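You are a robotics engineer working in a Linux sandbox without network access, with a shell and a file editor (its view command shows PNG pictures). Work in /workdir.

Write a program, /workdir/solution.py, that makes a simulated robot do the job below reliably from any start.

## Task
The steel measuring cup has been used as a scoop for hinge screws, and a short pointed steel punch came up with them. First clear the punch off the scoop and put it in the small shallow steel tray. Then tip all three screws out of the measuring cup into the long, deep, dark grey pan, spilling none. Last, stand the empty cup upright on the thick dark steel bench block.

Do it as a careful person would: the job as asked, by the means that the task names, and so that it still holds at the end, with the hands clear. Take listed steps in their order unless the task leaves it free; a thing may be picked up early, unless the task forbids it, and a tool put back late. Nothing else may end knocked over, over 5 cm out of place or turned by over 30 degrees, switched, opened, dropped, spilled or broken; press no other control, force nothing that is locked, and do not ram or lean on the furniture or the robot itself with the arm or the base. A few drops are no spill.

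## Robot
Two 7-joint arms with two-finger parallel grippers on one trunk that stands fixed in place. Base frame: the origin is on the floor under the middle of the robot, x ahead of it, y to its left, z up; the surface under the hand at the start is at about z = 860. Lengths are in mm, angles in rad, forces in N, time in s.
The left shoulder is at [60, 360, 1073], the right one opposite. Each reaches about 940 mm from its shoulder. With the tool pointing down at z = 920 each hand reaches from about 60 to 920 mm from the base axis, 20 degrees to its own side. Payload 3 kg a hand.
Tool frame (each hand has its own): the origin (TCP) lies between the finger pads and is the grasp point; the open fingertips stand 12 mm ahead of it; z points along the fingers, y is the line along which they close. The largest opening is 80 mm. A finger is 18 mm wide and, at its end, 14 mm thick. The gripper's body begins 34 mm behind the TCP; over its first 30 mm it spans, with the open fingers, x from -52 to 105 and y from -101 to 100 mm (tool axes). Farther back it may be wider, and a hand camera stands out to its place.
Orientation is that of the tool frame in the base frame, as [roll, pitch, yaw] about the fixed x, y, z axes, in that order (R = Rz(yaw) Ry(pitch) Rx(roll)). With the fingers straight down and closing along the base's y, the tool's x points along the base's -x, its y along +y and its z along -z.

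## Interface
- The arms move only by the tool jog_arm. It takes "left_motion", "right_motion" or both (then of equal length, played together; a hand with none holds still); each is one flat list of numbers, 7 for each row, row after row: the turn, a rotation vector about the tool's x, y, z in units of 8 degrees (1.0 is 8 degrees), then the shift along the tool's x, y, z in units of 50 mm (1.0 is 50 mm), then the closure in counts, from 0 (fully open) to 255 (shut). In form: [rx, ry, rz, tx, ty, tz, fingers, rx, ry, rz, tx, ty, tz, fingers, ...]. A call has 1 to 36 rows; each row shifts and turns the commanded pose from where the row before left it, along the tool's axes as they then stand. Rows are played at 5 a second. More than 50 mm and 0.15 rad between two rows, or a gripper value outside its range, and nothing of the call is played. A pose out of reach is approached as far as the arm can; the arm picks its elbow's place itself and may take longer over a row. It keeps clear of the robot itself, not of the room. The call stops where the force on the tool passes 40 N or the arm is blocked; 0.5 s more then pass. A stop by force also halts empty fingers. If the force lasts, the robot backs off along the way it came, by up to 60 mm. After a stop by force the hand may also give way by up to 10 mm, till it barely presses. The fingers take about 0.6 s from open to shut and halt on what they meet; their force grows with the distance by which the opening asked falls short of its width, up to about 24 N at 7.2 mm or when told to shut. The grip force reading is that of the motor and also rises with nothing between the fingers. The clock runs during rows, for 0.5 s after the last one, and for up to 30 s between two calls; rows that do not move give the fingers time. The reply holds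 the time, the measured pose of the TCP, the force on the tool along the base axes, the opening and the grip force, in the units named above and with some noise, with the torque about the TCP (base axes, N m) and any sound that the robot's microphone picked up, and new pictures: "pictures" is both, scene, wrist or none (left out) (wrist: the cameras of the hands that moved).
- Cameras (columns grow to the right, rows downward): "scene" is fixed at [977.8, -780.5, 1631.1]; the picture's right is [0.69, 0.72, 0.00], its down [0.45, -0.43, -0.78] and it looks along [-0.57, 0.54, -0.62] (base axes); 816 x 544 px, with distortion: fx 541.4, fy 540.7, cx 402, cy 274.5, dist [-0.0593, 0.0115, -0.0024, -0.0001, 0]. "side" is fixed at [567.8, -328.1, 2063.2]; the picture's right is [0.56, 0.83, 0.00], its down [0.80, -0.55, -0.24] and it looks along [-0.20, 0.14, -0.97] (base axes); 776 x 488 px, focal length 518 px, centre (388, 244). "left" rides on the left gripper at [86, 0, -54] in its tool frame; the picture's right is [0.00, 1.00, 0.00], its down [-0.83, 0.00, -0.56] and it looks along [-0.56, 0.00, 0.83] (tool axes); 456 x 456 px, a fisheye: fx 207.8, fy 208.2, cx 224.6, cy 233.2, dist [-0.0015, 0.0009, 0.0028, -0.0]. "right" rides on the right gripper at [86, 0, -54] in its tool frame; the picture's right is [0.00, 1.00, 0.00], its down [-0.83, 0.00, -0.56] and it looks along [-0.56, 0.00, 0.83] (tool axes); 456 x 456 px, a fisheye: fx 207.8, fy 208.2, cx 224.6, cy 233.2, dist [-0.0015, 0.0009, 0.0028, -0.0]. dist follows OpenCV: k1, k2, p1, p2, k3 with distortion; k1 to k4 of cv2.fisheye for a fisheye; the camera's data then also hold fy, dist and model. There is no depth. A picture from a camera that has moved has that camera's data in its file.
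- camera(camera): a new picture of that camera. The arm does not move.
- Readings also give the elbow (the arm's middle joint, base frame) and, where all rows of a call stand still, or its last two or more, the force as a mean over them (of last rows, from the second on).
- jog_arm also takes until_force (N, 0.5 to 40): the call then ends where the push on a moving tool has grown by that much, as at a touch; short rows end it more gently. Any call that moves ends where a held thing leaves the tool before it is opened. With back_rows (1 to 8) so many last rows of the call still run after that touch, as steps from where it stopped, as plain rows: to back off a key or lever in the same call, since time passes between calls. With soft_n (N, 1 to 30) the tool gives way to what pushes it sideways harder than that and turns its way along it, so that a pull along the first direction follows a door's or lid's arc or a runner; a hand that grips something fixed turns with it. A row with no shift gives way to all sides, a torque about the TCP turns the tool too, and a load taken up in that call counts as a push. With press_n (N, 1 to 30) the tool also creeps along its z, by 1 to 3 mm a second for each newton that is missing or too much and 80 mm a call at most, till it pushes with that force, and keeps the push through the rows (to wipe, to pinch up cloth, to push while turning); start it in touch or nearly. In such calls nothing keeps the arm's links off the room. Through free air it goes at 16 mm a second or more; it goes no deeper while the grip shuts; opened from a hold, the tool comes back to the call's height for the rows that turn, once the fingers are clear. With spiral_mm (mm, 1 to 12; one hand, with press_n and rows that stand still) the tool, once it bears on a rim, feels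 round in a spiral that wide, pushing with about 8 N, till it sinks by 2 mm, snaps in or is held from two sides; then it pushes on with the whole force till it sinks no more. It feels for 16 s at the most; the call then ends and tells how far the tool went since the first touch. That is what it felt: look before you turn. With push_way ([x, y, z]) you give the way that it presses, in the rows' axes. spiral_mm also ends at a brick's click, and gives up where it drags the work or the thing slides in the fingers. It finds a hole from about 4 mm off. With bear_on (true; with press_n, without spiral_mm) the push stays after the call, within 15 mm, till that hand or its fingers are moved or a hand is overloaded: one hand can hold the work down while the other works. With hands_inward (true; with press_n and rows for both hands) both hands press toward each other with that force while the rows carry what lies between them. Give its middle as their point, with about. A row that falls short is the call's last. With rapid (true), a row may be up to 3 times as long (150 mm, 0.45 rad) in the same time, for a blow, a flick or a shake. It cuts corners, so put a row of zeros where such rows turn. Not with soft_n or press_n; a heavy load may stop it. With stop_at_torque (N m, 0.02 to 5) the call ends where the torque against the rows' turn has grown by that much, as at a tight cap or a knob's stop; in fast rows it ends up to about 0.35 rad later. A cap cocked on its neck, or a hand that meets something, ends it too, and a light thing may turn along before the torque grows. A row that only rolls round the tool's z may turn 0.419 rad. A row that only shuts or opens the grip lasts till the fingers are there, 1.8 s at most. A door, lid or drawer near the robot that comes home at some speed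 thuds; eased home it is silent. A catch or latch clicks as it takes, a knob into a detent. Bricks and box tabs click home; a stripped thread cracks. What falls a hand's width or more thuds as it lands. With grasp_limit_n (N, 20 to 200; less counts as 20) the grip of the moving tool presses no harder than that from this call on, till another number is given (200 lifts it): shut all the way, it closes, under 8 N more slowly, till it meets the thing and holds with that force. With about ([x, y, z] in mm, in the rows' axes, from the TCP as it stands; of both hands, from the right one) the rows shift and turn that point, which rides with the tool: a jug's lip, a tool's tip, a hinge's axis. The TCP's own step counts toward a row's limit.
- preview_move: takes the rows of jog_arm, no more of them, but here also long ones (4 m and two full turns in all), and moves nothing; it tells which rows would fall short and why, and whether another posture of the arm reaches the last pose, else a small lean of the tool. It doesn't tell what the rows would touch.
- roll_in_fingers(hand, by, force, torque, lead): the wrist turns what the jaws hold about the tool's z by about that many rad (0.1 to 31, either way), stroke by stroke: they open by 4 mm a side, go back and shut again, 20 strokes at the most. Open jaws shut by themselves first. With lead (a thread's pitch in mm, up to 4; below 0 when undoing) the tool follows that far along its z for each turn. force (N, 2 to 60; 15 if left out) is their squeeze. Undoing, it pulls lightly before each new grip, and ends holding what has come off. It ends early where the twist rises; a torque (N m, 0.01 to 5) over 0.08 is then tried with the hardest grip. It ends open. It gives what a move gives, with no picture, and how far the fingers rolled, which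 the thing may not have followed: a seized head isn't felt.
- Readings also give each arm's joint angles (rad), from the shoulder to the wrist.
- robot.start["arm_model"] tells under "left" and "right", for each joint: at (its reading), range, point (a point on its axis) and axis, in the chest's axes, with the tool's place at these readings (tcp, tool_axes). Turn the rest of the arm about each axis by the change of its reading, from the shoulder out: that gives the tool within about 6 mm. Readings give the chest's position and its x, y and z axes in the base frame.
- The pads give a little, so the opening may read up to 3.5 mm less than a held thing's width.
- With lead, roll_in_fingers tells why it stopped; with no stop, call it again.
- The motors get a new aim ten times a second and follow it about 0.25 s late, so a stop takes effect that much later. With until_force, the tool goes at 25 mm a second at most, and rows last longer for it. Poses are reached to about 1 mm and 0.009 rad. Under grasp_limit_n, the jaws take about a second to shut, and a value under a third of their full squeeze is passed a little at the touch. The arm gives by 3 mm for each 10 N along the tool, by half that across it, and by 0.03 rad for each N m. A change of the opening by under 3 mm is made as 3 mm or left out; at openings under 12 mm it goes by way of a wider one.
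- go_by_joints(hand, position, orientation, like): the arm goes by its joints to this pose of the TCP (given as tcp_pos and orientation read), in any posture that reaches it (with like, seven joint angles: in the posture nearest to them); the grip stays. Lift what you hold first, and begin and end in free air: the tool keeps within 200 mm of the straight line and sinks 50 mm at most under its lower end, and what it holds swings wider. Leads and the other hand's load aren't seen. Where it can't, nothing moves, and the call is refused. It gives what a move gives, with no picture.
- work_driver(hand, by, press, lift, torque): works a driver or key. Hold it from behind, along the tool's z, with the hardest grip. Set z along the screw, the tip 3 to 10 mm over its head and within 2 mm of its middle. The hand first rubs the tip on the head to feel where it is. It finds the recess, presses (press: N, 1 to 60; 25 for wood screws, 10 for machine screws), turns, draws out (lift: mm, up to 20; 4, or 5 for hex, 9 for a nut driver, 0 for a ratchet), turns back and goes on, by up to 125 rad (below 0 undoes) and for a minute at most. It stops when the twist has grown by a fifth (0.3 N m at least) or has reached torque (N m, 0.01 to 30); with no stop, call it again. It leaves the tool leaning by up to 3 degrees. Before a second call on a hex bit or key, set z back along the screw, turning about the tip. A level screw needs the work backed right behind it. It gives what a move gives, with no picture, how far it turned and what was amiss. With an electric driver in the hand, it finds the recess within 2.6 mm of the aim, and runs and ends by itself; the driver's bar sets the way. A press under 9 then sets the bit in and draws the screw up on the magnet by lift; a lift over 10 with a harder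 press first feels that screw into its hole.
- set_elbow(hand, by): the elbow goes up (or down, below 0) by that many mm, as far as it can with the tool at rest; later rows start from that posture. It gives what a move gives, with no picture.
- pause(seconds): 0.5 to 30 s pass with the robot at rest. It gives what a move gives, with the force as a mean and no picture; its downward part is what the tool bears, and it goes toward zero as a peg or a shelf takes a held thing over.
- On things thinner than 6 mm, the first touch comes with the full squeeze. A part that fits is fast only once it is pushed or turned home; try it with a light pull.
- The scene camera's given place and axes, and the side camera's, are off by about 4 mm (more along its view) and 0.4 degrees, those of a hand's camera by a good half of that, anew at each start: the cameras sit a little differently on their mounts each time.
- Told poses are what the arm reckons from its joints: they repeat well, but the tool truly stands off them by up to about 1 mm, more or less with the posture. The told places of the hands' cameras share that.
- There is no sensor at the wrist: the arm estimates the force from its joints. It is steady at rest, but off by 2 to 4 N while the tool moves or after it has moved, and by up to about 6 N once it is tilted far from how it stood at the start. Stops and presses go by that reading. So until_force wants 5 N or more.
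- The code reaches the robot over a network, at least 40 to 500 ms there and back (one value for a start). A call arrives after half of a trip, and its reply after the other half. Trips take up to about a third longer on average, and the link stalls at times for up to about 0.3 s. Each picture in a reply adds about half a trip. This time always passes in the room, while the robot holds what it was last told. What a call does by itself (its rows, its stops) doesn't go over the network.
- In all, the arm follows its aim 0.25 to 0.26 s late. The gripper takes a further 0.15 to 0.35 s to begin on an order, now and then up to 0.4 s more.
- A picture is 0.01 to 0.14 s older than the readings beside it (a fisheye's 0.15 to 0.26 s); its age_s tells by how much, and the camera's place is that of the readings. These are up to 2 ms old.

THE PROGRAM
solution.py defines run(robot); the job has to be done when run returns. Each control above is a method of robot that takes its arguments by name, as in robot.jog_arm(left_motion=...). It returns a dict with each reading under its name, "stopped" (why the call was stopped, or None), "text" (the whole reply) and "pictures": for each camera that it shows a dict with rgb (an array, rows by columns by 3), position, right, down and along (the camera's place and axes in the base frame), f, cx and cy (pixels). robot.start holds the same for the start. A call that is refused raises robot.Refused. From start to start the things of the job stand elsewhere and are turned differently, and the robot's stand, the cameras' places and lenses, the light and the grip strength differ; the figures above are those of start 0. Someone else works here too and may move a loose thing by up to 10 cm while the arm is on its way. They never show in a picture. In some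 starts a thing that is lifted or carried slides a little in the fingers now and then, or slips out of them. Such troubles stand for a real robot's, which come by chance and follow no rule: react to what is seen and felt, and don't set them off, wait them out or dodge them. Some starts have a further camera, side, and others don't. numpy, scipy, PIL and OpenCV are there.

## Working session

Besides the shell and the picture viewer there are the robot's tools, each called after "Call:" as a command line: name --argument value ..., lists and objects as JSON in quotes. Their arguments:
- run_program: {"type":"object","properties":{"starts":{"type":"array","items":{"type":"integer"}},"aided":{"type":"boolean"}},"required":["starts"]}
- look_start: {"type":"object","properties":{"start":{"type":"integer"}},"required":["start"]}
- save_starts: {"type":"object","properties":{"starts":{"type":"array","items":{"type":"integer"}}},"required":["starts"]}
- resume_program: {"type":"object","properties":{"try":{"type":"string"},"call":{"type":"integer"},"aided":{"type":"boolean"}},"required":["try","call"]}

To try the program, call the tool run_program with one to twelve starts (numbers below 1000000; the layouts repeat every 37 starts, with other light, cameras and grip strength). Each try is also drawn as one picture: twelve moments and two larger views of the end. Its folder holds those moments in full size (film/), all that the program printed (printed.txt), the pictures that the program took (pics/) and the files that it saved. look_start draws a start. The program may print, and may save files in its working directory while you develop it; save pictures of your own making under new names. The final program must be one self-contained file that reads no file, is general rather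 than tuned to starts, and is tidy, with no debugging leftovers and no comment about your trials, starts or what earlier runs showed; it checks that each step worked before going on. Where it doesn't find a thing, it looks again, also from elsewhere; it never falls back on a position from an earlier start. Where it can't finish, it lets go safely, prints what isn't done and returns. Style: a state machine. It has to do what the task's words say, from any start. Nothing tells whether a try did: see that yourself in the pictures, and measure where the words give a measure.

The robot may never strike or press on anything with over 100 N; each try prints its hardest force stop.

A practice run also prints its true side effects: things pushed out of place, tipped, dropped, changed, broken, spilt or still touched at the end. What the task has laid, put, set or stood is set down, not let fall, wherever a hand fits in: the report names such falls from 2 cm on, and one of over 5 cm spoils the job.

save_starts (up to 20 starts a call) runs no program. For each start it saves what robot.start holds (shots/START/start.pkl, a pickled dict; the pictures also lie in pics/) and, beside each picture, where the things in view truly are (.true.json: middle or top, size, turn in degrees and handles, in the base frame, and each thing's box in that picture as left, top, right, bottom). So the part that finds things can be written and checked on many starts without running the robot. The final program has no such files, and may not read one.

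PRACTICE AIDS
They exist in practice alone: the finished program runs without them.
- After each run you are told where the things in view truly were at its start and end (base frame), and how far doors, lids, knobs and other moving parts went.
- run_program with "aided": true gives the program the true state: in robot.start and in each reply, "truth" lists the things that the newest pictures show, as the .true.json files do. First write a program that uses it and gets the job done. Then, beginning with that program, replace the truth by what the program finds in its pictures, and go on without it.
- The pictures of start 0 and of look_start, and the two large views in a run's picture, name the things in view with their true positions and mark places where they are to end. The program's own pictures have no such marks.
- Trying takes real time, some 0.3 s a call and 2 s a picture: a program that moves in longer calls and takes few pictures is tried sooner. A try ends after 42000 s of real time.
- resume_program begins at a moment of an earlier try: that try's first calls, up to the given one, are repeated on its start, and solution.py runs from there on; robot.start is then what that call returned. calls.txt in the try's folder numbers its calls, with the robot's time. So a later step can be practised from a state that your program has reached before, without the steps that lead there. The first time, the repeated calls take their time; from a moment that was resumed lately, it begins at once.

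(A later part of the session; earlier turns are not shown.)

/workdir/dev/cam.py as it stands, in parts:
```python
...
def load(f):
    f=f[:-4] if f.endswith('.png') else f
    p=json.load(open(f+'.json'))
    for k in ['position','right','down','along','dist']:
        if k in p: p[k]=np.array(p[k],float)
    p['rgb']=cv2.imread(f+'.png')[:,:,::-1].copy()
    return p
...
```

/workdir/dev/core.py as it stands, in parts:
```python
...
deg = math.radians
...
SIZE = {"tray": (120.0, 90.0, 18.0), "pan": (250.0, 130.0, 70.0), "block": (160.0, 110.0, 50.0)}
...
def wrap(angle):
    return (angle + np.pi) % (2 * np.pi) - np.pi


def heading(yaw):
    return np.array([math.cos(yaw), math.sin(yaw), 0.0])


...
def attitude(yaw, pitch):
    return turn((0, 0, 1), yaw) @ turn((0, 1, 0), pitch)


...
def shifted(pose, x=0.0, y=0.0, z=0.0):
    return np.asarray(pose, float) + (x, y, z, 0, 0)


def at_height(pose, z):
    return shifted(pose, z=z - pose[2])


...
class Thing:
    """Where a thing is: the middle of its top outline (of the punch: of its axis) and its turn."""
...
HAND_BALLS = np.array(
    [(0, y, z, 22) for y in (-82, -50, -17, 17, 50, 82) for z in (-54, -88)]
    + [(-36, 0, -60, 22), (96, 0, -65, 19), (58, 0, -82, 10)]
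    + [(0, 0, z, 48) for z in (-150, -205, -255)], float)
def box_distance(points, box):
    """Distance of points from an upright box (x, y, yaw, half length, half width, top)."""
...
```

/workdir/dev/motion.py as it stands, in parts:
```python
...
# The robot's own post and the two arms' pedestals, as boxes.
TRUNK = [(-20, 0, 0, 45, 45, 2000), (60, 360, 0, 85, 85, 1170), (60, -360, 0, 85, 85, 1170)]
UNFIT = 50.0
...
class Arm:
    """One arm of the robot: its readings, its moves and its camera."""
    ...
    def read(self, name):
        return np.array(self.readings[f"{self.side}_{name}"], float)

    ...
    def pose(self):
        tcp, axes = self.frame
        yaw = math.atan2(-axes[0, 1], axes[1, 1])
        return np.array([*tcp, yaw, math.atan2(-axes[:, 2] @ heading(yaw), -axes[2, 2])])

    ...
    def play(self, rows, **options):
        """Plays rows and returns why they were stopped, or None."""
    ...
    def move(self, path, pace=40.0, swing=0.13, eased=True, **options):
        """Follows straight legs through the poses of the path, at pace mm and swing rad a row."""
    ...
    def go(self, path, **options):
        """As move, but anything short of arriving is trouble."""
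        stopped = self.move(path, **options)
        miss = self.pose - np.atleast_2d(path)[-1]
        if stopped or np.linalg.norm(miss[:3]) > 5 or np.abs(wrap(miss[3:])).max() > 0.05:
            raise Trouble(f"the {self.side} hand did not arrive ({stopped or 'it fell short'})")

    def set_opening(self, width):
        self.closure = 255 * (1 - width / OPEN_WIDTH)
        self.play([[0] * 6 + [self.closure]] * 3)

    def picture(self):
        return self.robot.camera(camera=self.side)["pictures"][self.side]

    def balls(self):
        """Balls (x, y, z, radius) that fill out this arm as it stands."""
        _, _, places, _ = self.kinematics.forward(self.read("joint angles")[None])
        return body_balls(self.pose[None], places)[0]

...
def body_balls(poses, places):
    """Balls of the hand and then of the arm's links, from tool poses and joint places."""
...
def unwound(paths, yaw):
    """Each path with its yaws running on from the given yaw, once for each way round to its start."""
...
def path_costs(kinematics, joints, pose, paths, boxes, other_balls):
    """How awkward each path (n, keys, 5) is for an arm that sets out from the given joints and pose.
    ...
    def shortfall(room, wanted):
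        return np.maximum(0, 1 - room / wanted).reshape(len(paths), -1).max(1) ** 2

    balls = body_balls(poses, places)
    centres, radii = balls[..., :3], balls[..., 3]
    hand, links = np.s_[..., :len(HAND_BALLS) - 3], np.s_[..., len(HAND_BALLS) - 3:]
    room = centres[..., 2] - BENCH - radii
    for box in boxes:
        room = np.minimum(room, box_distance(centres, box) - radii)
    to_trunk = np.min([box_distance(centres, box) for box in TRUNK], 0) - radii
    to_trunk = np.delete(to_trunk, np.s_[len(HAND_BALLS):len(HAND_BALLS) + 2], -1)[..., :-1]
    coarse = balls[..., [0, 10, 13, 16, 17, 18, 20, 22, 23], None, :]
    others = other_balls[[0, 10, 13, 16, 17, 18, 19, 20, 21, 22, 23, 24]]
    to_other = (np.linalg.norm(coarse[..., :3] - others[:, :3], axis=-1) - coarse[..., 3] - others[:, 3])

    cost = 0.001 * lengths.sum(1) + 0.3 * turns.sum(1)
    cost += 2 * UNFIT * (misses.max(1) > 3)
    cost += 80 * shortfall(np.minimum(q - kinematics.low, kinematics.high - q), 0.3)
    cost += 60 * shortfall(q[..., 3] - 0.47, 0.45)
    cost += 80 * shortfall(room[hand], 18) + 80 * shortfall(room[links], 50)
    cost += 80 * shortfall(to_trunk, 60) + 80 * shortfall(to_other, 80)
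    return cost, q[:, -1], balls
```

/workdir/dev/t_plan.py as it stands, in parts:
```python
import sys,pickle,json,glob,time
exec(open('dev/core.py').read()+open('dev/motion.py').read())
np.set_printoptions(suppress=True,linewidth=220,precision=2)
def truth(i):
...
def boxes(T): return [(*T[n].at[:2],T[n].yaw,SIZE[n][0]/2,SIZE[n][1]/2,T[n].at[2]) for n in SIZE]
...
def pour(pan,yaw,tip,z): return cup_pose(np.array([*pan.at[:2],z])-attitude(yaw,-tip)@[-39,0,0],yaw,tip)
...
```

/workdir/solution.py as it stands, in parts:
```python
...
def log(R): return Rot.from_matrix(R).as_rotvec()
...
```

View /tmp/a.png

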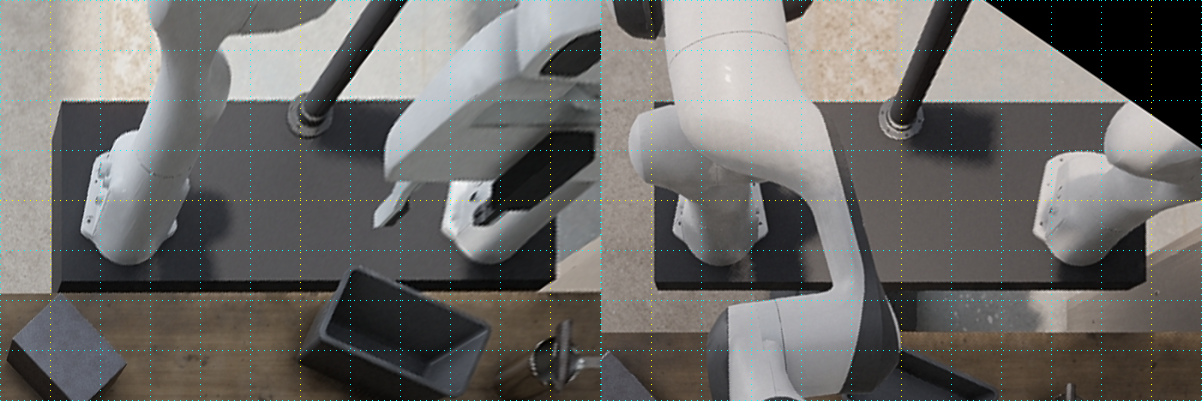

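```bash
cd /workdir; sed -i 's/TRUNK = \[(-20, 0, 0, 45, 45, 2000)/TRUNK = [(-160, 0, 0, 30, 30, 2000)/' dev/motion.py
python3 - <<'E'
import re
s=open('dev/motion.py').read()
old=s[s.index("    cost = 0.001 * lengths"):s.index("    return cost, q[:, -1], balls")]
new='''    terms = [0.001 * lengths.sum(1) + 0.3 * turns.sum(1),
             2 * UNFIT * (misses.max(1) > 3),
             80 * shortfall(np.minimum(q - kinematics.low, kinematics.high - q), 0.3),
             60 * shortfall(q[..., 3] - 0.47, 0.45),
             80 * shortfall(room[hand], 18),
             80 * shortfall(room[links], 50),
             80 * shortfall(to_trunk, 60),
             80 * shortfall(to_other, 80)]
    cost = sum(terms)
    path_costs.terms, path_costs.q = np.array(terms).T, q  #DEV
'''
open('dev/motion.py','w').write(s.replace(old,new))
E
cat > dev/t_plan2.py <<'E'
__name__='x'; exec(open('dev/t_plan.py').read())
LEAN=deg(float(sys.argv[1]))
def cup_pose(at,yaw,tip=0): return np.array([*(at+attitude(yaw,-tip)@[float(sys.argv[2]),0,-2]),yaw,LEAN-tip])
for i in map(int,sys.argv[3:]):
    s=pickle.load(open(f'shots/{i}/start.pkl','rb')); T=truth(i); B=boxes(T)
    R=type('R',(),{'start':s}); rd=dict(s); L,Rr=Arm(R,'left',rd),Arm(R,'right',rd)
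    park=np.array([[[300,-640,1250,-0.8,0]]],float)
    c,qr,b=path_costs(Rr.kinematics,Rr.read('joint angles'),Rr.pose,park,B,L.balls()); ob=b[0,-1]
    g=cup_pose(T['cup'].at,T['cup'].yaw); A=np.arange(-90,121,15)
    P=np.array([[shifted(g,z=90),g,shifted(g,z=90)]+[pour(T['pan'],a,deg(t),z) for t,z in [(0,1005),(30,995),(60,975),(90,955),(110,955),(125,965),(90,955),(60,975),(0,1005)]] for a in np.radians(A)])
    c,q,b=path_costs(L.kinematics,L.read('joint angles'),L.pose,P,B,ob); k=c.argmin()
    if len(sys.argv)<7:
        print(i,T['pan'].at)
        for a,t,qq in zip(A,path_costs.terms,path_costs.q): print(a,t.round(),qq.min(0),qq.max(0))
    else: print(i,T['pan'].at[:2],A[k],c[k].round(1),path_costs.terms[k].round(),A[c<c[k]+8],((b[k,...,1]+b[k,...,3]).max()-T['cup'].at[1]).round())
E
python3 dev/t_plan2.py 45 70 0 23
```

```text
0 [415. -12. 930.]
-90 [4. 0. 0. 0. 0. 0. 0. 0.] [-0.02 -0.26 -0.19  1.22 -0.61  0.66 -2.45] [0.8  0.75 0.59 2.66 1.75 2.   0.93]
-75 [ 4.  0.  2.  0.  0.  0. 20.  0.] [-0.02 -0.36 -0.19  0.96 -0.49  0.4  -2.54] [0.8  0.88 0.51 2.79 2.11 2.13 0.93]
-60 [  4. 100.   6.  18.   0.   0.  30.   0.] [-0.02 -0.44 -0.33  0.67 -0.32 -0.02 -2.77] [1.3  1.02 0.5  2.82 2.6  2.25 0.93]
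-45 [  4. 100.  80.  56.   0.   0. 221.   0.] [-0.02 -0.26 -0.44  0.49 -0.38 -0.58 -0.52] [1.3  1.12 0.73 3.04 0.98 2.33 0.93]
-30 [  4. 100.  80.   9.   0.   0.  44.   0.] [-0.54 -1.24 -0.19  0.74 -0.76 -0.58  0.23] [0.64 0.98 1.5  3.01 0.98 2.19 1.3 ]
-15 [  4. 100.  80.   0.   0.   0.   5.   0.] [-0.02 -0.46 -0.19  1.02 -1.99  0.25  0.34] [0.84 0.82 0.76 2.75 0.98 2.05 2.08]
0 [  4. 100.  80.   0.   0.   0.   0.   0.] [-0.02 -0.29 -0.19  1.3  -1.63  0.6   0.46] [0.6  0.67 0.72 2.63 0.98 1.86 2.08]
15 [  3. 100.  80.   0.   0.   0.   0.   0.] [-0.02 -0.26 -0.19  1.55 -1.44  0.81  0.46] [0.68 0.51 0.64 2.63 0.98 1.68 2.08]
30 [  3. 100.  80.   0.   0.   0.   0.   0.] [-0.02 -0.26 -0.19  1.55 -1.29  0.97  0.46] [0.83 0.35 0.53 2.63 0.98 1.72 2.08]
45 [  3. 100.  80.   0.   0.   0.  41.   0.] [-0.02 -0.26 -0.19  1.55 -1.16  0.99  0.46] [0.97 0.36 0.49 2.63 0.98 1.93 2.08]
60 [  3. 100.  80.   0.   0.   0.   3.   0.] [-0.02 -0.26 -0.46  1.55 -1.    0.96  0.46] [1.11 0.52 0.53 2.63 0.98 2.09 2.08]
75 [  3. 100.  80.   0.   0.   0.   0.   0.] [-0.02 -0.32 -1.09  1.36 -0.81  0.74  0.46] [1.51 0.7  0.65 2.63 1.03 2.22 2.08]
90 [  3. 100.  80.   0.   0.   0.   5.   0.] [-0.05 -0.66 -1.33  1.   -0.58  0.33  0.46] [2.16 0.95 0.92 2.78 1.23 2.39 2.08]
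105 [  3. 100.  80.  41.   0.   0.  31.   0.] [-1.75 -1.38 -0.19  0.55  0.02  0.56  0.46] [0.36 0.04 1.93 2.83 1.68 2.61 2.08]
120 [  3. 100.  80.  82.   0.  14.  85.   0.] [-1.96 -1.54 -0.19  0.4   0.04  0.3   0.46] [0.43 0.04 2.09 2.94 2.05 2.85 2.08]
23 [252. -34. 930.]
-90 [  4.   0.  70.   0.   0.   0. 192.   0.] [-0.25 -0.69 -0.22  1.47 -0.43  0.34 -2.52] [1.13 0.62 0.68 3.02 2.06 1.95 0.84]
-75 [  4. 100.  80.   0.   0.   0. 176.   0.] [-0.25 -1.14 -1.39  1.39 -0.29 -0.58 -1.18] [2.28 0.65 0.63 3.04 1.19 1.98 0.84]
-60 [  4. 100.  80.   0.   0.   0. 152.   0.] [-0.25 -0.53 -0.26  1.37 -0.31 -0.58 -0.52] [1.55 0.76 0.96 3.04 0.82 2.   0.84]
-45 [  4. 100.  80.   0.   0.   0. 158.   0.] [-0.25 -0.9  -0.22  1.44 -0.01 -0.58  0.22] [0.7  0.6  1.53 3.04 0.79 1.9  0.84]
-30 [  4. 100.  80.   0.   0.   0. 200.   0.] [-0.25 -1.38 -0.22  1.57 -0.25 -0.14  0.33] [0.71 0.52 1.44 3.04 0.79 1.81 1.47]
-15 [ 4.  0. 30.  0.  0.  0. 89.  0.] [-0.25 -1.26 -0.22  1.73 -0.48  0.31  0.33] [0.66 0.41 1.34 2.92 0.79 1.7  1.83]
0 [ 4.  0. 57.  0.  0.  0. 59.  0.] [-0.25 -0.97 -0.22  1.84 -0.65  0.69  0.33] [0.61 0.28 1.38 2.88 0.79 1.6  2.03]
15 [  4. 100.  80.   0.   0.   0.  59.   0.] [-0.25 -0.76 -0.22  1.84 -0.66  0.91  0.33] [0.54 0.14 1.54 2.88 0.79 1.6  2.08]
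30 [  3. 100.  80.   0.   0.   0.  88.   4.] [-0.25 -0.75 -0.22  1.84 -0.57  1.01  0.33] [ 0.45 -0.02  1.74  2.88  0.79  1.6   2.08]
45 [  3. 100.  80.   0.   0.   0. 171.  31.] [-0.46 -0.84 -0.22  1.84 -0.39  1.01  0.33] [ 0.4  -0.19  1.86  2.88  0.9   1.66  2.08]
60 [  3. 100.  80.   0.   0.   0. 418.  30.] [-0.68 -0.98 -0.22  1.73 -0.24  0.99  0.33] [ 0.36 -0.2   1.91  2.91  1.07  1.89  2.08]
75 [  3. 100.  80.   0.   0.   0. 309.  19.] [-0.88 -1.12 -0.22  1.5  -0.11  0.95  0.33] [ 0.33 -0.2   1.9   3.    1.3   2.13  2.08]
90 [  3. 100.  80.   0.   0.   0. 238.   0.] [-1.08 -1.25 -0.22  1.26  0.03  0.89  0.33] [ 0.33 -0.2   1.84  3.04  1.62  2.38  2.08]
105 [  3. 100.  80.   0.   0.   0. 225.   0.] [-1.28 -1.68 -0.22  1.03  0.05  1.04  0.33] [ 0.4  -0.2   1.75  3.04  1.96  2.64  2.08]
120 [  3. 100.  80.   0.   0.  53. 232.   0.] [-0.25 -1.73 -0.22  1.84  0.05  0.6  -3.65] [2.86 0.07 2.24 3.04 1.98 1.6  2.08]
```

```bash
cd /workdir; cat > dev/t_plan2.py <<'E'
__name__='x'; exec(open('dev/t_plan.py').read())
LEAN=deg(float(sys.argv[1]))
def cup_pose(at,yaw,tip=0): return np.array([*(at+attitude(yaw,-tip)@[float(sys.argv[2]),0,-2]),yaw,LEAN-tip])
for i in map(int,sys.argv[3:]):
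    s=pickle.load(open(f'shots/{i}/start.pkl','rb')); T=truth(i); B=boxes(T)
    R=type('R',(),{'start':s}); rd=dict(s); L,Rr=Arm(R,'left',rd),Arm(R,'right',rd)
    park=np.array([[[300,-640,1250,-0.8,0]]],float)
    c,qr,b=path_costs(Rr.kinematics,Rr.read('joint angles'),Rr.pose,park,B,L.balls()); ob=b[0,-1]
    g=cup_pose(T['cup'].at,T['cup'].yaw); A=np.array([(a0,a) for a in np.arange(-225,121,15) for a0 in [90,60,30,-90,-120,a]])
    P=np.array([[shifted(g,z=90),g,shifted(g,z=90),pour(T['pan'],a0,0,1000)]+[pour(T['pan'],a,deg(t),z) for t,z in [(45,985),(70,965),(90,950),(105,950),(120,950),(130,972),(90,955),(45,985)]] for a0,a in np.radians(A)])
    c,q,b=path_costs(L.kinematics,L.read('joint angles'),L.pose,P,B,ob); k=c.argmin()
    print(i,T['pan'].at[:2],A[k],c[k].round(1),path_costs.terms[k].round(),np.unique(A[c<c[k]+8,1]),'same',c[A[:,0]==A[:,1]].min().round(),((b[k,...,1]+b[k,...,3]).max()-T['cup'].at[1]).round(),((b[k,...,0]+b[k,...,3]).max()-T['cup'].at[0]).round())
E
python3 dev/t_plan2.py 45 70 $(seq 0 36)
```

```text
0 [415. -12.] [ 60 -90] 3.7 [4. 0. 0. 0. 0. 0. 0. 0.] [-180 -165 -150 -135 -120 -105  -90] same 4.0 298.0 213.0
1 [408. -32.] [  60 -105] 3.7 [4. 0. 0. 0. 0. 0. 0. 0.] [-180 -165 -150 -135 -120 -105  -90] same 4.0 298.0 205.0
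2 [543. 143.] [ 90 -75] 3.6 [4. 0. 0. 0. 0. 0. 0. 0.] [-150 -135 -120 -105  -90  -75  -60] same 4.0 298.0 155.0
3 [596. -47.] [ 90 -75] 3.5 [4. 0. 0. 0. 0. 0. 0. 0.] [-135 -120 -105  -90  -75] same 4.0 298.0 108.0
4 [333. -18.] [  60 -105] 16.8 [ 4.  0.  2.  0.  0.  0. 11.  0.] [-195 -180 -165 -150 -135 -120 -105] same 17.0 298.0 229.0
5 [364.  35.] [  60 -105] 3.6 [4. 0. 0. 0. 0. 0. 0. 0.] [-210 -195 -180 -165 -150 -135 -120 -105] same 4.0 298.0 194.0
6 [364.  55.] [  60 -105] 24.9 [ 4.  0.  6.  0.  0.  0. 16.  0.] [-225 -210 -195 -180 -165 -150 -135 -120 -105] same 25.0 298.0 208.0
7 [429. -27.] [ 90 -90] 3.6 [4. 0. 0. 0. 0. 0. 0. 0.] [-165 -150 -135 -120 -105  -90] same 4.0 298.0 238.0
8 [377.  40.] [  60 -105] 3.7 [4. 0. 0. 0. 0. 0. 0. 0.] [-195 -180 -165 -150 -135 -120 -105] same 4.0 298.0 157.0
9 [340. -39.] [  60 -105] 16.4 [ 4.  0.  2.  0.  0.  0. 11.  0.] [-195 -180 -165 -150 -135 -120 -105] same 17.0 298.0 186.0
10 [351. 107.] [60 30] 74.6 [ 3.  0. 17.  0.  0.  0. 55.  0.] [-225 -210 -195 -180 -165 -150 -135 -120 -105   30] same 75.0 298.0 226.0
11 [361. -63.] [  60 -105] 16.2 [ 4.  0.  2.  0.  0.  0. 11.  0.] [-180 -165 -150 -135 -120 -105  -90] same 16.0 298.0 184.0
12 [357. -24.] [  60 -105] 16.9 [ 4.  0.  2.  0.  0.  0. 11.  0.] [-195 -180 -165 -150 -135 -120 -105] same 17.0 298.0 178.0
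13 [357. -30.] [  60 -105] 3.7 [4. 0. 0. 0. 0. 0. 0. 0.] [-195 -180 -165 -150 -135 -120 -105] same 4.0 298.0 177.0
14 [347. -73.] [  60 -105] 17.1 [ 4.  0.  2.  0.  0.  0. 11.  0.] [-180 -165 -150 -135 -120 -105] same 17.0 298.0 195.0
15 [344. -30.] [  60 -105] 17.8 [ 4.  0.  2.  0.  0.  0. 12.  0.] [-195 -180 -165 -150 -135 -120 -105] same 18.0 298.0 244.0
16 [370.   1.] [  60 -105] 3.6 [4. 0. 0. 0. 0. 0. 0. 0.] [-195 -180 -165 -150 -135 -120 -105] same 4.0 298.0 185.0
17 [359.  35.] [  60 -105] 16.5 [ 4.  0.  2.  0.  0.  0. 11.  0.] [-210 -195 -180 -165 -150 -135 -120 -105] same 17.0 298.0 237.0
18 [337.   5.] [  60 -105] 9.7 [4. 0. 0. 0. 0. 0. 6. 0.] [-210 -195 -180 -165 -150 -135 -120 -105] same 10.0 298.0 220.0
19 [329. -25.] [  60 -105] 8.3 [4. 0. 0. 0. 0. 0. 5. 0.] [-195 -180 -165 -150 -135 -120 -105] same 9.0 298.0 150.0
20 [395. -14.] [ 60 -90] 17.6 [ 4.  0.  2.  0.  0.  0. 12.  0.] [-180 -165 -150 -135 -120 -105  -90] same 18.0 298.0 252.0
21 [358. 103.] [  60 -120] 10.1 [4. 0. 0. 0. 0. 0. 6. 0.] [-210 -195 -180 -165 -150 -135 -120 -105] same 10.0 298.0 179.0
22 [620. 158.] [ 90 -45] 3.3 [3. 0. 0. 0. 0. 0. 0. 0.] [-135 -120 -105  -90  -75  -60  -45] same 4.0 298.0 186.0
23 [252. -34.] [  30 -120] 80.0 [ 4.  0. 17.  0.  0.  0. 59.  0.] [-225 -210 -195 -180 -165 -150 -135 -120] same 80.0 298.0 252.0
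24 [ 395. -174.] [ 90 -90] 3.6 [4. 0. 0. 0. 0. 0. 0. 0.] [-165 -150 -135 -120 -105  -90] same 113.0 344.0 176.0
25 [289.   7.] [60  0] 113.8 [ 3.  0. 35.  0.  0.  0. 76.  0.] [-225 -210 -195 -180 -165 -150 -135 -120 -105    0] same 115.0 298.0 301.0
26 [ 317. -116.] [ 60 -90] 84.1 [ 4.  0. 18.  0.  0.  0. 63.  0.] [-180 -165 -150 -135 -120 -105  -90] same 84.0 298.0 285.0
27 [307.  27.] [  60 -105] 81.7 [ 4.  0. 17.  0.  0.  0. 61.  0.] [-225 -210 -195 -180 -165 -150 -135 -120 -105] same 82.0 298.0 205.0
28 [345.  77.] [  60 -120] 10.1 [4. 0. 0. 0. 0. 0. 6. 0.] [-225 -210 -195 -180 -165 -150 -135 -120 -105] same 10.0 298.0 166.0
29 [348.  62.] [  60 -120] 3.7 [4. 0. 0. 0. 0. 0. 0. 0.] [-225 -210 -195 -180 -165 -150 -135 -120 -105] same 4.0 298.0 141.0
30 [349. -47.] [  60 -105] 17.7 [ 4.  0.  2.  0.  0.  0. 12.  0.] [-195 -180 -165 -150 -135 -120 -105] same 18.0 298.0 265.0
31 [397.  77.] [  60 -105] 10.4 [4. 0. 0. 0. 0. 0. 7. 0.] [-210 -195 -180 -165 -150 -135 -120 -105  -90] same 11.0 298.0 251.0
32 [294.  10.] [  30 -120] 9.4 [4. 0. 0. 0. 0. 0. 6. 0.] [-225 -210 -195 -180 -165 -150 -135 -120] same 10.0 298.0 193.0
33 [361.  44.] [  60 -105] 10.0 [4. 0. 0. 0. 0. 0. 6. 0.] [-225 -210 -195 -180 -165 -150 -135 -120 -105] same 10.0 298.0 182.0
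34 [405.  -7.] [  60 -105] 3.6 [4. 0. 0. 0. 0. 0. 0. 0.] [-180 -165 -150 -135 -120 -105  -90] same 4.0 298.0 176.0
35 [ 264. -100.] [ 60 -90] 115.1 [ 4.  0. 35.  0.  0.  0. 76.  0.] [-195 -180 -165 -150 -135 -120 -105  -90] same 115.0 298.0 199.0
36 [342.  -1.] [  60 -105] 16.9 [ 4.  0.  2.  0.  0.  0. 11.  0.] [-210 -195 -180 -165 -150 -135 -120 -105] same 17.0 298.0 163.0
```

```bash
cd /workdir; python3 - <<'E'
s=open('dev/motion.py').read()
s=s.replace('''    to_trunk = np.min([box_distance(centres, box) for box in TRUNK], 0) - radii
    to_trunk = np.delete(to_trunk, np.s_[len(HAND_BALLS):len(HAND_BALLS) + 2], -1)[..., :-1]
''','''    wrist = np.r_[:len(HAND_BALLS), len(HAND_BALLS) + 5]
    to_trunk = np.min([box_distance(centres[..., wrist, :], box) for box in TRUNK], 0) - radii[..., wrist]
''')
s=s.replace("(60, 360, 0, 85, 85, 1170), (60, -360, 0, 85, 85, 1170)","(60, 360, 0, 70, 70, 1130), (60, -360, 0, 70, 70, 1130)")
s=s.replace("kinematics.high - q), 0.3)","kinematics.high - q), 0.22)").replace("shortfall(to_trunk, 60)","shortfall(to_trunk, 40)")
open('dev/motion.py','w').write(s)
E
python3 dev/t_plan2.py 45 70 10 23 25 26 35 24 6
cat > dev/aid1.py <<'E'

import json, pickle
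np.set_printoptions(suppress=True,precision=1,linewidth=200)
NAMES={'tray':'screw tray','pan':'degreasing pan','block':'steel bench block','cup':'measuring cup','punch':'centre punch'}
class Spy:
    "logs the truth and readings beside every picture"
    def __init__(s,robot):
        s.r=robot; s.start=robot.start; s.Refused=robot.Refused; s.raw={}; s.log=[]; s.rd=dict(robot.start); s.tag='start'; s.note(robot.start)
    def note(s,rep):
        s.rd.update(rep)
        if rep.get('pictures') and 'truth' in rep:
            for t in rep['truth']:
                o=s.raw.get(t['name'])
                if t['name'] in NAMES.values() and o and t['name'] not in s.held and (np.linalg.norm(np.subtract(o['centre'],t['centre']))>4 or abs(o['yaw']-t['yaw'])>4):
                    print(f"   TRUTH t={s.rd['time_s']} [{s.tag}]",t['name'],o['centre'],o['yaw'],'->',t['centre'],t['yaw'],'tilt',t['tilt'])
                s.raw[t['name']]=t
            s.screws=[t['centre'] for t in rep['truth'] if t['name']=='hinge screw']
            for c,p in rep['pictures'].items():
                q={k:v for k,v in p.items() if k!='rgb'}; q['png']=cv2.imencode('.png',p['rgb'])[1]
                s.log.append(dict(tag=s.tag,cam=c,pic=q,truth=rep['truth'],held=list(s.held),rd={k:v for k,v in s.rd.items() if k not in('pictures','truth','text','arm_model')}))
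        if rep.get('stopped') and 'as much as was asked' not in rep['stopped']: print(f"   STOP t={s.rd['time_s']} [{s.tag}]",rep['stopped'][:150],s.rd['left_tcp_pos'],s.rd['left_opening'],s.rd['right_opening'])
        for k in rep:
            if 'sound' in k or 'hear' in k or 'micro' in k: print('   SOUND',s.rd['time_s'],k,rep[k])
        return rep
    held=()
    def __getattr__(s,n): return lambda **k:s.note(getattr(s.r,n)(**k))
    def save(s): pickle.dump(s.log,open('log.pkl','wb'))
    def thing(s,n):
        t=s.raw[NAMES[n]]; c=np.array(t['centre'],float); y=deg(t['yaw'])
        if n=='cup': return Thing(c-42.5*heading(y)+[0,0,26],y)
        if n=='punch': return Thing(c,y+np.pi/2)
        return Thing(np.array([c[0],c[1],t['foot_top_z'][1]]),y)

LEAN=deg(45)
def cup_pose(at,yaw,tip=0): return np.array([*(at+attitude(yaw,-tip)@[70,0,-2]),yaw,LEAN-tip])
def pour(pan,yaw,tip,z): return cup_pose(np.array([*pan.at[:2],z])-attitude(yaw,-tip)@[-39,0,0],yaw,tip)
def punch_pose(at,yaw,flip,lean):
    "yaw: toward the point"
    g=at-12*heading(yaw); return np.array([g[0],g[1],at[2]+6.5+3*abs(math.sin(lean)),yaw+flip*np.pi,lean])
def run(robot):
    spy=Spy(robot)
    try: job(spy)
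    except Trouble as e:
        print('TROUBLE',e); spy.held=(); spy.tag='trouble'
        spy.pause(seconds=1.5)
        for c in robot.start['pictures']: spy.camera(camera=c)
    finally: spy.save()
def job(spy):
    rd=spy.rd; L,R=Arm(spy,'left',rd),Arm(spy,'right',rd)
    def boxes(): return [(*spy.thing(n).at[:2],spy.thing(n).yaw,SIZE[n][0]/2,SIZE[n][1]/2,spy.thing(n).at[2]) for n in SIZE if n!='tray']
    def best(arm,paths,extra=0,what=''):
        other=R if arm is L else L; P=unwound(paths,arm.pose[3])
        c,q,b=path_costs(arm.kinematics,arm.read('joint angles'),arm.pose,P,boxes(),other.balls()); c=c+np.tile(np.broadcast_to(extra,len(paths)),2); k=c.argmin()
        print(what,arm.side,'cost',c[k].round(1),path_costs.terms[k],np.degrees(P[k,[0,-1],3:]).ravel()); return P[k],k%len(paths),c[k]
    def look(arm,tag,more=()):
        spy.tag=tag; arm.play([[0]*6+[arm.closure]]); arm.picture()
        for c in more: spy.camera(camera=c)
    def inhand(arm,n):
        t=spy.raw[NAMES[n]]; p,A=arm.frame
        print(f"   inhand t={rd['time_s']} [{spy.tag}]",n,A.T@(np.array(t['centre'])-p),'tilt',t['tilt'],'dyaw',round(float(np.degrees(wrap(deg(t['yaw'])-arm.pose[3])))),'open',arm.read('opening'),arm.read('gripper_force'))
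    R.go([[420,-300,1250,0,0]]); look(R,'survey'); L.go([[420,230,1250,0,0]]); look(L,'survey')
    R.go([[300,-640,1250,-0.8,0]])
    # punch
    def plan_punch():
        pu,tr=spy.thing('punch'),spy.thing('tray'); paths=[];opts=[];extra=[]
        for flip in(0,1):
            for lean in np.radians([0,15,30,40])*(1 if flip else -1):
                for a in tr.yaw+np.radians([33,-33,147,-147]):
                    a=pu.yaw+wrap(a-pu.yaw); g=punch_pose(pu.at,pu.yaw,flip,lean); e=punch_pose(np.array([*tr.at[:2],869.5]),a,flip,lean)
                    paths.append([shifted(g,z=70),g,at_height(g,975),at_height(e,975),e]); opts.append((flip,lean,a))
                    hb=body_balls(e,np.zeros((7,3)))[:len(HAND_BALLS)]; extra.append(0.1*((hb[:,0]+hb[:,3]).max()-tr.at[0])+3*abs(lean))
        p,k,c=best(L,paths,extra,'punch'); return p,opts[k]
    p,o=plan_punch(); L.closure=140; L.go(p[:1]); look(L,'over punch')
    p,o=plan_punch(); L.go([p[0],shifted(p[1],z=30)]); look(L,'near punch')
    p,o=plan_punch(); L.go([shifted(p[1],z=30),p[1]],pace=15); L.set_opening(0); spy.held=[NAMES['punch']]
    L.go(p[2:3],pace=20); look(L,'punch lifted'); inhand(L,'punch')
    L.go(p[3:4],pace=30); look(L,'over tray',['scene']); inhand(L,'punch')
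    def lay():
        tr=spy.thing('tray'); y=L.pose[3]-o[0]*np.pi
        a=min(y+wrap(tr.yaw+np.radians([33,-33,147,-147])-y),key=lambda a:abs(a-y)); return punch_pose(np.array([*tr.at[:2],869.5]),a,o[0],o[1])
    e=lay(); L.go([at_height(e,975),shifted(e,z=40)],pace=25); look(L,'near tray'); inhand(L,'punch')
    e=lay(); L.go([shifted(e,z=40),shifted(e,z=12)],pace=15); L.move([shifted(e,z=-4)],pace=4,until_force=5); print('laid at dz',L.pose[2]-e[2])
    L.set_opening(30); spy.held=(); L.go([shifted(e,z=110)],pace=25); look(L,'punch laid')
    # cup
    def plan_cup(arm):
        cu=spy.thing('cup'); g=cup_pose(cu.at,cu.yaw); back=shifted(g,*(35*heading(cu.yaw)[:2]),50)
        return best(arm,[[at_height(back,1030),back,g,shifted(g,z=20)]],0,'cup')[0]
    def take(arm):
        p=plan_cup(arm); arm.closure=110; arm.go([at_height(arm.pose,max(1030,arm.pose[2])),p[0]]); look(arm,'over cup')
        p=plan_cup(arm); arm.go(p[:2]); look(arm,'near cup')
        p=plan_cup(arm); arm.go(p[1:3],pace=15); arm.set_opening(0); spy.held=[NAMES['cup']]
        arm.go(p[3:],pace=10); look(arm,'cup lifted'); inhand(arm,'cup')
    take(L)
    def pours(pan,a): return [pour(pan,a,deg(t),z) for t,z in [(0,1000),(45,985),(70,965),(90,950),(105,950),(120,950),(90,955),(45,985),(0,1000)]]
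    up=at_height(L.pose,1000); L.go([up],pace=25); look(L,'cup high'); inhand(L,'cup')
    def plan_pour():
        y=L.pose[3]; return best(L,[pours(spy.thing('pan'),a) for a in np.radians(np.arange(0,360,15))],0,'pour')[0]
    p=plan_pour(); L.go(p[:1],pace=30,swing=0.12); look(L,'over pan',['scene']); inhand(L,'cup')
    p=np.array(pours(spy.thing('pan'),p[0,3])); L.go(p[:1]); L.go(p[1:4],swing=0.1,eased=False); L.go(p[4:6],swing=0.04,eased=False); L.play([[0]*6+[255]]*3)
    look(L,'tipped'); inhand(L,'cup'); print('screws',spy.screws)
    L.go(p[6:8],eased=False); look(L,'tipped back'); print('screws',spy.screws); L.go(p[8:]); look(L,'upright'); inhand(L,'cup')
    def plan_stand(arm,at,z=1000,yaws=np.arange(0,360,15)):
        return best(arm,[[at_height(cup_pose(at,a),z),cup_pose(at,a)] for a in np.radians(yaws)],0,'stand')
    def stand(arm,where,yaws=np.arange(0,360,15)):
        p=plan_stand(arm,where(),1000,yaws)[0]; arm.go([at_height(arm.pose,1000),p[0]],pace=30); look(arm,'over stand',['scene']); inhand(arm,'cup')
        e=cup_pose(where(),p[0,3]); arm.go([at_height(e,1000),shifted(e,z=25)],pace=20); look(arm,'near stand'); inhand(arm,'cup')
        e=cup_pose(where(),p[0,3]); arm.go([shifted(e,z=25),shifted(e,z=8)],pace=12); arm.move([shifted(e,z=-4)],pace=3,until_force=5); print('stood at dz',arm.pose[2]-e[2])
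        arm.set_opening(45); spy.held=(); b=shifted(e,*(20*heading(e[3])[:2]),40); arm.go([b,shifted(b,z=50)],pace=25); look(arm,'stood')
    onblock=lambda:spy.thing('block').at+[0,0,52]
    if plan_stand(L,onblock())[2]<15: stand(L,onblock); last=L
    else:
        pan,bl=spy.thing('pan'),spy.thing('block'); spot=np.array([bl.at[0]+20,(pan.at[1]-60+bl.at[1]+60)/2-20,912])
        stand(L,lambda:spot,[165,180,195]); L.go([at_height(L.pose,1150)]); L.go([best(L,[[[380,330,1250,0,0]]])[0][0]])
        take(R); stand(R,onblock); last=R
    last.go([at_height(last.pose,1150)]); pan=spy.thing('pan')
    L.go(best(L,[[[pan.at[0]+50,pan.at[1]+30,1150,0,0],[pan.at[0]+50,pan.at[1],1050,0,0]]])[0]); look(L,'end',['scene']); print('screws',spy.screws,'pan',pan)
E
cat dev/core.py dev/motion.py dev/aid1.py > solution.py
```

```text
10 [351. 107.] [60 30] 8.3 [3. 0. 5. 0. 0. 0. 0. 0.] [-225 -210 -195 -180 -165 -150 -135 -120 -105   30] same 9.0 298.0 226.0
23 [252. -34.] [  30 -120] 9.7 [4. 0. 6. 0. 0. 0. 0. 0.] [-225 -210 -195 -180 -165 -150 -135 -120] same 10.0 298.0 252.0
25 [289.   7.] [60  0] 26.4 [ 3.  0. 23.  0.  0.  0.  0.  0.] [-225 -210 -195 -180 -165 -150 -135 -120 -105    0] same 27.0 298.0 301.0
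26 [ 317. -116.] [ 60 -90] 10.0 [4. 0. 6. 0. 0. 0. 0. 0.] [-180 -165 -150 -135 -120 -105  -90] same 10.0 298.0 285.0
35 [ 264. -100.] [ 60 -90] 27.2 [ 4.  0. 23.  0.  0.  0.  0.  0.] [-195 -180 -165 -150 -135 -120 -105  -90] same 28.0 298.0 199.0
24 [ 395. -174.] [ 90 -90] 3.6 [4. 0. 0. 0. 0. 0. 0. 0.] [-165 -150 -135 -120 -105  -90] same 18.0 344.0 176.0
6 [364.  55.] [  60 -105] 3.6 [4. 0. 0. 0. 0. 0. 0. 0.] [-225 -210 -195 -180 -165 -150 -135 -120 -105  -90] same 4.0 298.0 208.0
```

Call:
run_program --starts '[1,2,3]' --aided true

```text
start 1: the program ran to its end; ended at 56 s after 45 calls; force stops 0; side effects: none; picture: runs/007_start1/film.png
truly, at the start (base frame, mm): centre punch middle [452.0, 249.0, 918.0], turned -91.0 degrees; screw tray middle [649.0, -41.0, 869.0], turned -134.0 degrees; measuring cup middle [450.0, 292.0, 886.0], turned 90.0 degrees; degreasing pan middle [408.0, -32.0, 895.0], turned -53.0 degrees; steel bench block middle [414.0, -360.0, 885.0], turned 27.0 degrees; locker box door stop middle [833.0, 208.0, 985.0], turned to 40.0 degrees (shut -45.0, open 60.0); left fixing tab middle [922.0, 170.0, 1125.0], turned to 50.0 degrees (shut 0.0, open 60.0); locker box door panel middle [685.0, 276.0, 870.0], turned -92.0 degrees; spare locker key middle [610.0, 65.0, 862.0], turned -20.0 degrees; right fixing tab middle [922.0, -60.0, 1125.0], turned to 50.0 degrees (shut 0.0, open 60.0); screwdriver middle [657.0, -206.0, 872.0], turned -10.0 degrees
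truly, at the end (base frame, mm): centre punch middle [649.0, -41.0, 869.0], turned 169.0 degrees; screw tray middle [649.0, -41.0, 869.0], turned -134.0 degrees; measuring cup middle [451.0, 299.0, 886.0], turned 90.0 degrees; degreasing pan middle [408.0, -32.0, 895.0], turned -53.0 degrees; hinge screw middle [440.0, 261.0, 868.0], turned -114.0 degrees; hinge screw middle [458.0, 231.0, 868.0], turned 81.0 degrees; hinge screw middle [470.0, 245.0, 868.0], turned 38.0 degrees; steel bench block middle [414.0, -360.0, 885.0], turned 27.0 degrees; left bench drawer middle [495.0, 335.0, 728.0], slid to 0.0 (shut 0.0, open 320.0); locker box door panel middle [685.0, 276.0, 870.0], turned -92.0 degrees; spare locker key middle [610.0, 65.0, 862.0], turned -20.0 degrees; sanding block middle [670.0, 550.0, 875.0], turned -5.0 degrees; vice jaw middle [299.0, -850.0, 930.0], slid to 0.0 (shut 0.0, open 80.0); locker box door stop middle [833.0, 208.0, 985.0], turned to 40.0 degrees (shut -45.0, open 60.0); vice screw bar middle [225.0, -850.0, 906.0], turned to 0.0 degrees (shut 0.0, open 200.0); middle bench drawer middle [495.0, -75.0, 728.0], slid to 0.0 (shut 0.0, open 320.0)
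truly, parts that move: locker box door stop turns from -45 (shut) to 60 (open) degrees: 40 at the start, 40 to 40 on the way, 40 at the end; left fixing tab turns from 0 (shut) to 60 (open) degrees: 50 at the start, 50 to 50 on the way, 50 at the end; right fixing tab turns from 0 (shut) to 60 (open) degrees: 50 at the start, 50 to 50 on the way, 50 at the end; vice jaw slides from 0 (shut) to 80 (open) mm: 0 at the start, 0 to 0 on the way, 0 at the end; vice screw bar turns from 0 (shut) to 200 (open) degrees: 0 at the start, 0 to 0 on the way, 0 at the end; left bench drawer slides from 0 (shut) to 320 (open) mm: 0 at the start, 0 to 0 on the way, 0 at the end; middle bench drawer slides from 0 (shut) to 320 (open) mm: 0 at the start, 0 to 0 on the way, 0 at the end; locker box hinge turns from 0 (shut) to 95 (open) degrees: 0 at the start, 0 to 0 on the way, 0 at the end
punch left cost 11.8 [1.4 0.  0.  0.  0.  0.  0.  0. ] [  -1.    0. -101.   -0.]
punch left cost 11.6 [1.1 0.  0.  0.  0.  0.  0.  0. ] [  -1.    0. -101.   -0.]
punch left cost 11.6 [1.1 0.  0.  0.  0.  0.  0.  0. ] [  -1.    0. -101.   -0.]
   inhand t=20.7 [punch lifted] punch [-12.3  -0.2   6. ] tilt 2 dyaw -90 open 14.2 42.8
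   inhand t=25.4 [over tray] punch [-11.6  -0.5   7.3] tilt 2 dyaw -90 open 14.2 43.2
   inhand t=28.6 [near tray] punch [-12.2   0.3   7.1] tilt 2 dyaw -90 open 14.2 42.6
laid at dz 1.2000000000000455
   TRUTH t=36.4 [punch laid] centre punch [649.0, -41.0, 909.0] 169.0 -> [649.0, -41.0, 869.0] 169.0 tilt 0
cup left cost 1.6 [1.6 0.  0.  0.  0.  0.  0.  0. ] [90. 45. 90. 45.]
cup left cost 0.2 [0.2 0.  0.  0.  0.  0.  0.  0. ] [90. 45. 90. 45.]
cup left cost 0.2 [0.2 0.  0.  0.  0.  0.  0.  0. ] [90. 45. 90. 45.]
   STOP t=53.0 [near cup] stopped in row 3 (left hand): the held thing left the tool; the commanded pose is now the measured one [451.7, 321.0, 929.2] 0.0 80.0
TROUBLE the left hand did not arrive (stopped in row 3 (left hand): the held thing left the tool; the commanded pose is now the measured one)
   TRUTH t=55.1 [trouble] measuring cup [451.0, 293.0, 886.0] 90.0 -> [451.0, 299.0, 886.0] 90.0 tilt 0

start 2: the program ran to its end; ended at 128 s after 72 calls; force stops 0; side effects: thinning cup is still touched; picture: runs/007_start2/film.png
truly, at the start (base frame, mm): centre punch middle [551.0, 399.0, 918.0], turned -91.0 degrees; screw tray middle [751.0, 51.0, 869.0], turned -16.0 degrees; measuring cup middle [550.0, 442.0, 886.0], turned 90.0 degrees; degreasing pan middle [543.0, 143.0, 895.0], turned -110.0 degrees; hinge screw middle [540.0, 412.0, 870.0], turned -90.0 degrees; steel bench block middle [528.0, -390.0, 885.0], turned 64.0 degrees
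truly, at the end (base frame, mm): centre punch middle [751.0, 50.0, 869.0], turned -73.0 degrees; screw tray middle [751.0, 51.0, 869.0], turned -16.0 degrees; measuring cup middle [449.0, -395.0, 973.0], turned 72.0 degrees; degreasing pan middle [543.0, 143.0, 895.0], turned -110.0 degrees; steel bench block middle [528.0, -390.0, 885.0], turned 64.0 degrees; steel offcut middle [675.0, -247.0, 866.0], turned -85.0 degrees; right bench drawer middle [595.0, -335.0, 728.0], slid to 0.0 (shut 0.0, open 320.0); vice jaw middle [400.0, -700.0, 930.0], slid to 0.0 (shut 0.0, open 80.0); vice screw bar middle [325.0, -700.0, 906.0], turned to 0.0 degrees (shut 0.0, open 200.0); wire brush middle [735.0, -610.0, 880.0], turned -86.0 degrees; screwdriver middle [757.0, -56.0, 872.0], turned -10.0 degrees
truly, parts that move: vice jaw slides from 0 (shut) to 80 (open) mm: 0 at the start, 0 to 0 on the way, 0 at the end; vice screw bar turns from 0 (shut) to 200 (open) degrees: 0 at the start, 0 to 0 on the way, 0 at the end; left bench drawer slides from 0 (shut) to 320 (open) mm: 0 at the start, 0 to 0 on the way, 0 at the end; locker box door stop turns from -45 (shut) to 60 (open) degrees: 40 at the start, 40 to 40 on the way, 40 at the end; middle bench drawer slides from 0 (shut) to 320 (open) mm: 0 at the start, 0 to 0 on the way, 0 at the end; locker box hinge turns from 0 (shut) to 95 (open) degrees: 0 at the start, 0 to 0 on the way, 0 at the end; right fixing tab turns from 0 (shut) to 60 (open) degrees: 50 at the start, 50 to 50 on the way, 50 at the end; locker box door lock barrel turns from 0 (shut) to 360 (open) degrees: -0 at the start, -0 to -0 on the way, -0 at the end
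punch left cost 4.8 [1.1 0.  0.  0.  0.  0.  0.  0. ] [ -1. -15.  17. -15.]
punch left cost 4.4 [0.7 0.  0.  0.  0.  0.  0.  0. ] [ -1. -15.  17. -15.]
punch left cost 4.4 [0.8 0.  0.  0.  0.  0.  0.  0. ] [ -1. -15.  17. -15.]
   TRUTH t=28.4 [punch lifted] measuring cup [550.0, 442.0, 886.0] 90.0 -> [552.0, 452.0, 886.0] 89.0 tilt 0
   inhand t=28.4 [punch lifted] punch [-10.4  -0.5  10.5] tilt 2 dyaw -90 open 14.3 34.3
   inhand t=34.5 [over tray] punch [-9.1 -0.2  9.7] tilt 2 dyaw -90 open 14.3 34.1
   inhand t=39.6 [near tray] punch [-9.6 -0.3  9.3] tilt 2 dyaw -90 open 14.3 34.3
laid at dz -0.2764571353075098
   TRUTH t=50.6 [punch laid] centre punch [751.0, 51.0, 910.0] -73.0 -> [751.0, 50.0, 869.0] -73.0 tilt 0
cup left cost 1.1 [1.1 0.  0.  0.  0.  0.  0.  0. ] [89. 45. 89. 45.]
cup left cost 0.2 [0.2 0.  0.  0.  0.  0.  0.  0. ] [89. 45. 89. 45.]
cup left cost 0.2 [0.2 0.  0.  0.  0.  0.  0.  0. ] [89. 45. 89. 45.]
   inhand t=71.2 [cup lifted] cup [ 2.3 -0.  36.8] tilt 1 dyaw -1 open 17.6 33.4
   inhand t=75.1 [cup high] cup [ 2.3  0.9 36.7] tilt 1 dyaw -1 open 17.6 33.9
pour left cost 2.9 [2.9 0.  0.  0.  0.  0.  0.  0. ] [-60.  45. -60.  45.]
   inhand t=83.0 [over pan] cup [ 1.8  1.5 36.3] tilt 3 dyaw 0 open 17.6 34.3
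   SOUND 94.4 heard thud, thud
   inhand t=97.3 [tipped] cup [-0.6  0.5 37.7] tilt 121 dyaw -179 open 17.8 34.1
screws []
screws [[583.0, 238.0, 867.0], [519.0, 187.0, 868.0], [544.0, 222.0, 868.0]]
   inhand t=107.5 [upright] cup [ 1.3  1.9 37.2] tilt 4 dyaw -1 open 17.8 33.9
stand left cost 1.2 [1.2 0.  0.  0.  0.  0.  0.  0. ] [-195.   45. -195.   45.]
stand left cost 1.2 [1.2 0.  0.  0.  0.  0.  0.  0. ] [-195.   45. -195.   45.]
   inhand t=115.2 [over stand] cup [ 1.8  1.7 36.4] tilt 4 dyaw -1 open 17.8 33.9
TROUBLE the left hand did not arrive (it fell short)
   TRUTH t=124.9 [trouble] measuring cup [485.0, -380.0, 975.0] 164.0 -> [449.0, -395.0, 973.0] 72.0 tilt 4

start 3: the program ran to its end; ended at 46 s after 37 calls; force stops 0; side effects: none; picture: runs/007_start3/film.png
truly, at the start (base frame, mm): centre punch middle [652.0, 299.0, 918.0], turned -91.0 degrees; screw tray middle [860.0, -38.0, 869.0], turned 9.0 degrees; measuring cup middle [650.0, 342.0, 886.0], turned 90.0 degrees; degreasing pan middle [596.0, -47.0, 895.0], turned -50.0 degrees; steel bench block middle [620.0, -294.0, 885.0], turned -129.0 degrees
truly, at the end (base frame, mm): centre punch middle [860.0, -37.0, 869.0], turned -114.0 degrees; screw tray middle [860.0, -38.0, 869.0], turned 9.0 degrees; measuring cup middle [650.0, 342.0, 886.0], turned 90.0 degrees; degreasing pan middle [596.0, -47.0, 895.0], turned -50.0 degrees; hinge screw middle [640.0, 312.0, 870.0], turned -90.0 degrees; hinge screw middle [662.0, 300.0, 870.0], turned -90.0 degrees; steel bench block middle [620.0, -294.0, 885.0], turned -129.0 degrees; spare locker key middle [810.0, 115.0, 862.0], turned -20.0 degrees; locker box door panel middle [886.0, 326.0, 870.0],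 turned -92.0 degrees; locker box door stop middle [1033.0, 258.0, 985.0], turned to 40.0 degrees (shut -45.0, open 60.0); vice screw bar middle [425.0, -800.0, 906.0], turned to 0.0 degrees (shut 0.0, open 200.0); sanding block middle [870.0, 600.0, 875.0], turned -5.0 degrees; vice jaw middle [499.0, -800.0, 930.0], slid to 0.0 (shut 0.0, open 80.0); middle bench drawer middle [695.0, -25.0, 728.0], slid to 0.0 (shut 0.0, open 320.0); locker box hinge middle [1034.0, -5.0, 985.0], turned to 0.0 degrees (shut 0.0, open 95.0)
truly, parts that move: vice screw bar turns from 0 (shut) to 200 (open) degrees: 0 at the start, 0 to 0 on the way, 0 at the end; vice jaw slides from 0 (shut) to 80 (open) mm: 0 at the start, 0 to 0 on the way, 0 at the end; left bench drawer slides from 0 (shut) to 320 (open) mm: 0 at the start, 0 to 0 on the way, 0 at the end; locker box door stop turns from -45 (shut) to 60 (open) degrees: 40 at the start, 40 to 40 on the way, 40 at the end; middle bench drawer slides from 0 (shut) to 320 (open) mm: 0 at the start, 0 to 0 on the way, 0 at the end; locker box door lock barrel turns from 0 (shut) to 360 (open) degrees: -0 at the start, -0 to -0 on the way, -0 at the end; locker box hinge turns from 0 (shut) to 95 (open) degrees: 0 at the start, 0 to 0 on the way, 0 at the end; right fixing tab turns from 0 (shut) to 60 (open) degrees: 50 at the start, 50 to 50 on the way, 50 at the end
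punch left cost 14.3 [2.  0.  0.  0.6 0.  4.6 0.  0. ] [-181.   30. -204.   30.]
punch left cost 12.6 [0.7 0.  0.  0.6 0.  4.2 0.  0. ] [179.  30. 156.  30.]
punch left cost 12.4 [0.8 0.  0.  0.7 0.  4.  0.  0. ] [179.  30. 156.  30.]
   inhand t=24.0 [punch lifted] punch [ 5.9  0.5 12.3] tilt 1 dyaw 90 open 14.6 27.9
   inhand t=28.6 [over tray] punch [ 6. -0. 13.] tilt 2 dyaw 90 open 14.4 27.9
   inhand t=31.7 [near tray] punch [ 4.9  0.2 13. ] tilt 2 dyaw 90 open 14.4 27.9
laid at dz 0.2999999999999545
   TRUTH t=39.7 [punch laid] centre punch [859.0, -38.0, 909.0] -114.0 -> [860.0, -37.0, 869.0] -114.0 tilt 0
cup left cost 181.0 [  1. 100.  80.   0.   0.   0.   0.   0.] [90. 45. 90. 45.]
TROUBLE the left hand did not arrive (it fell short)
```

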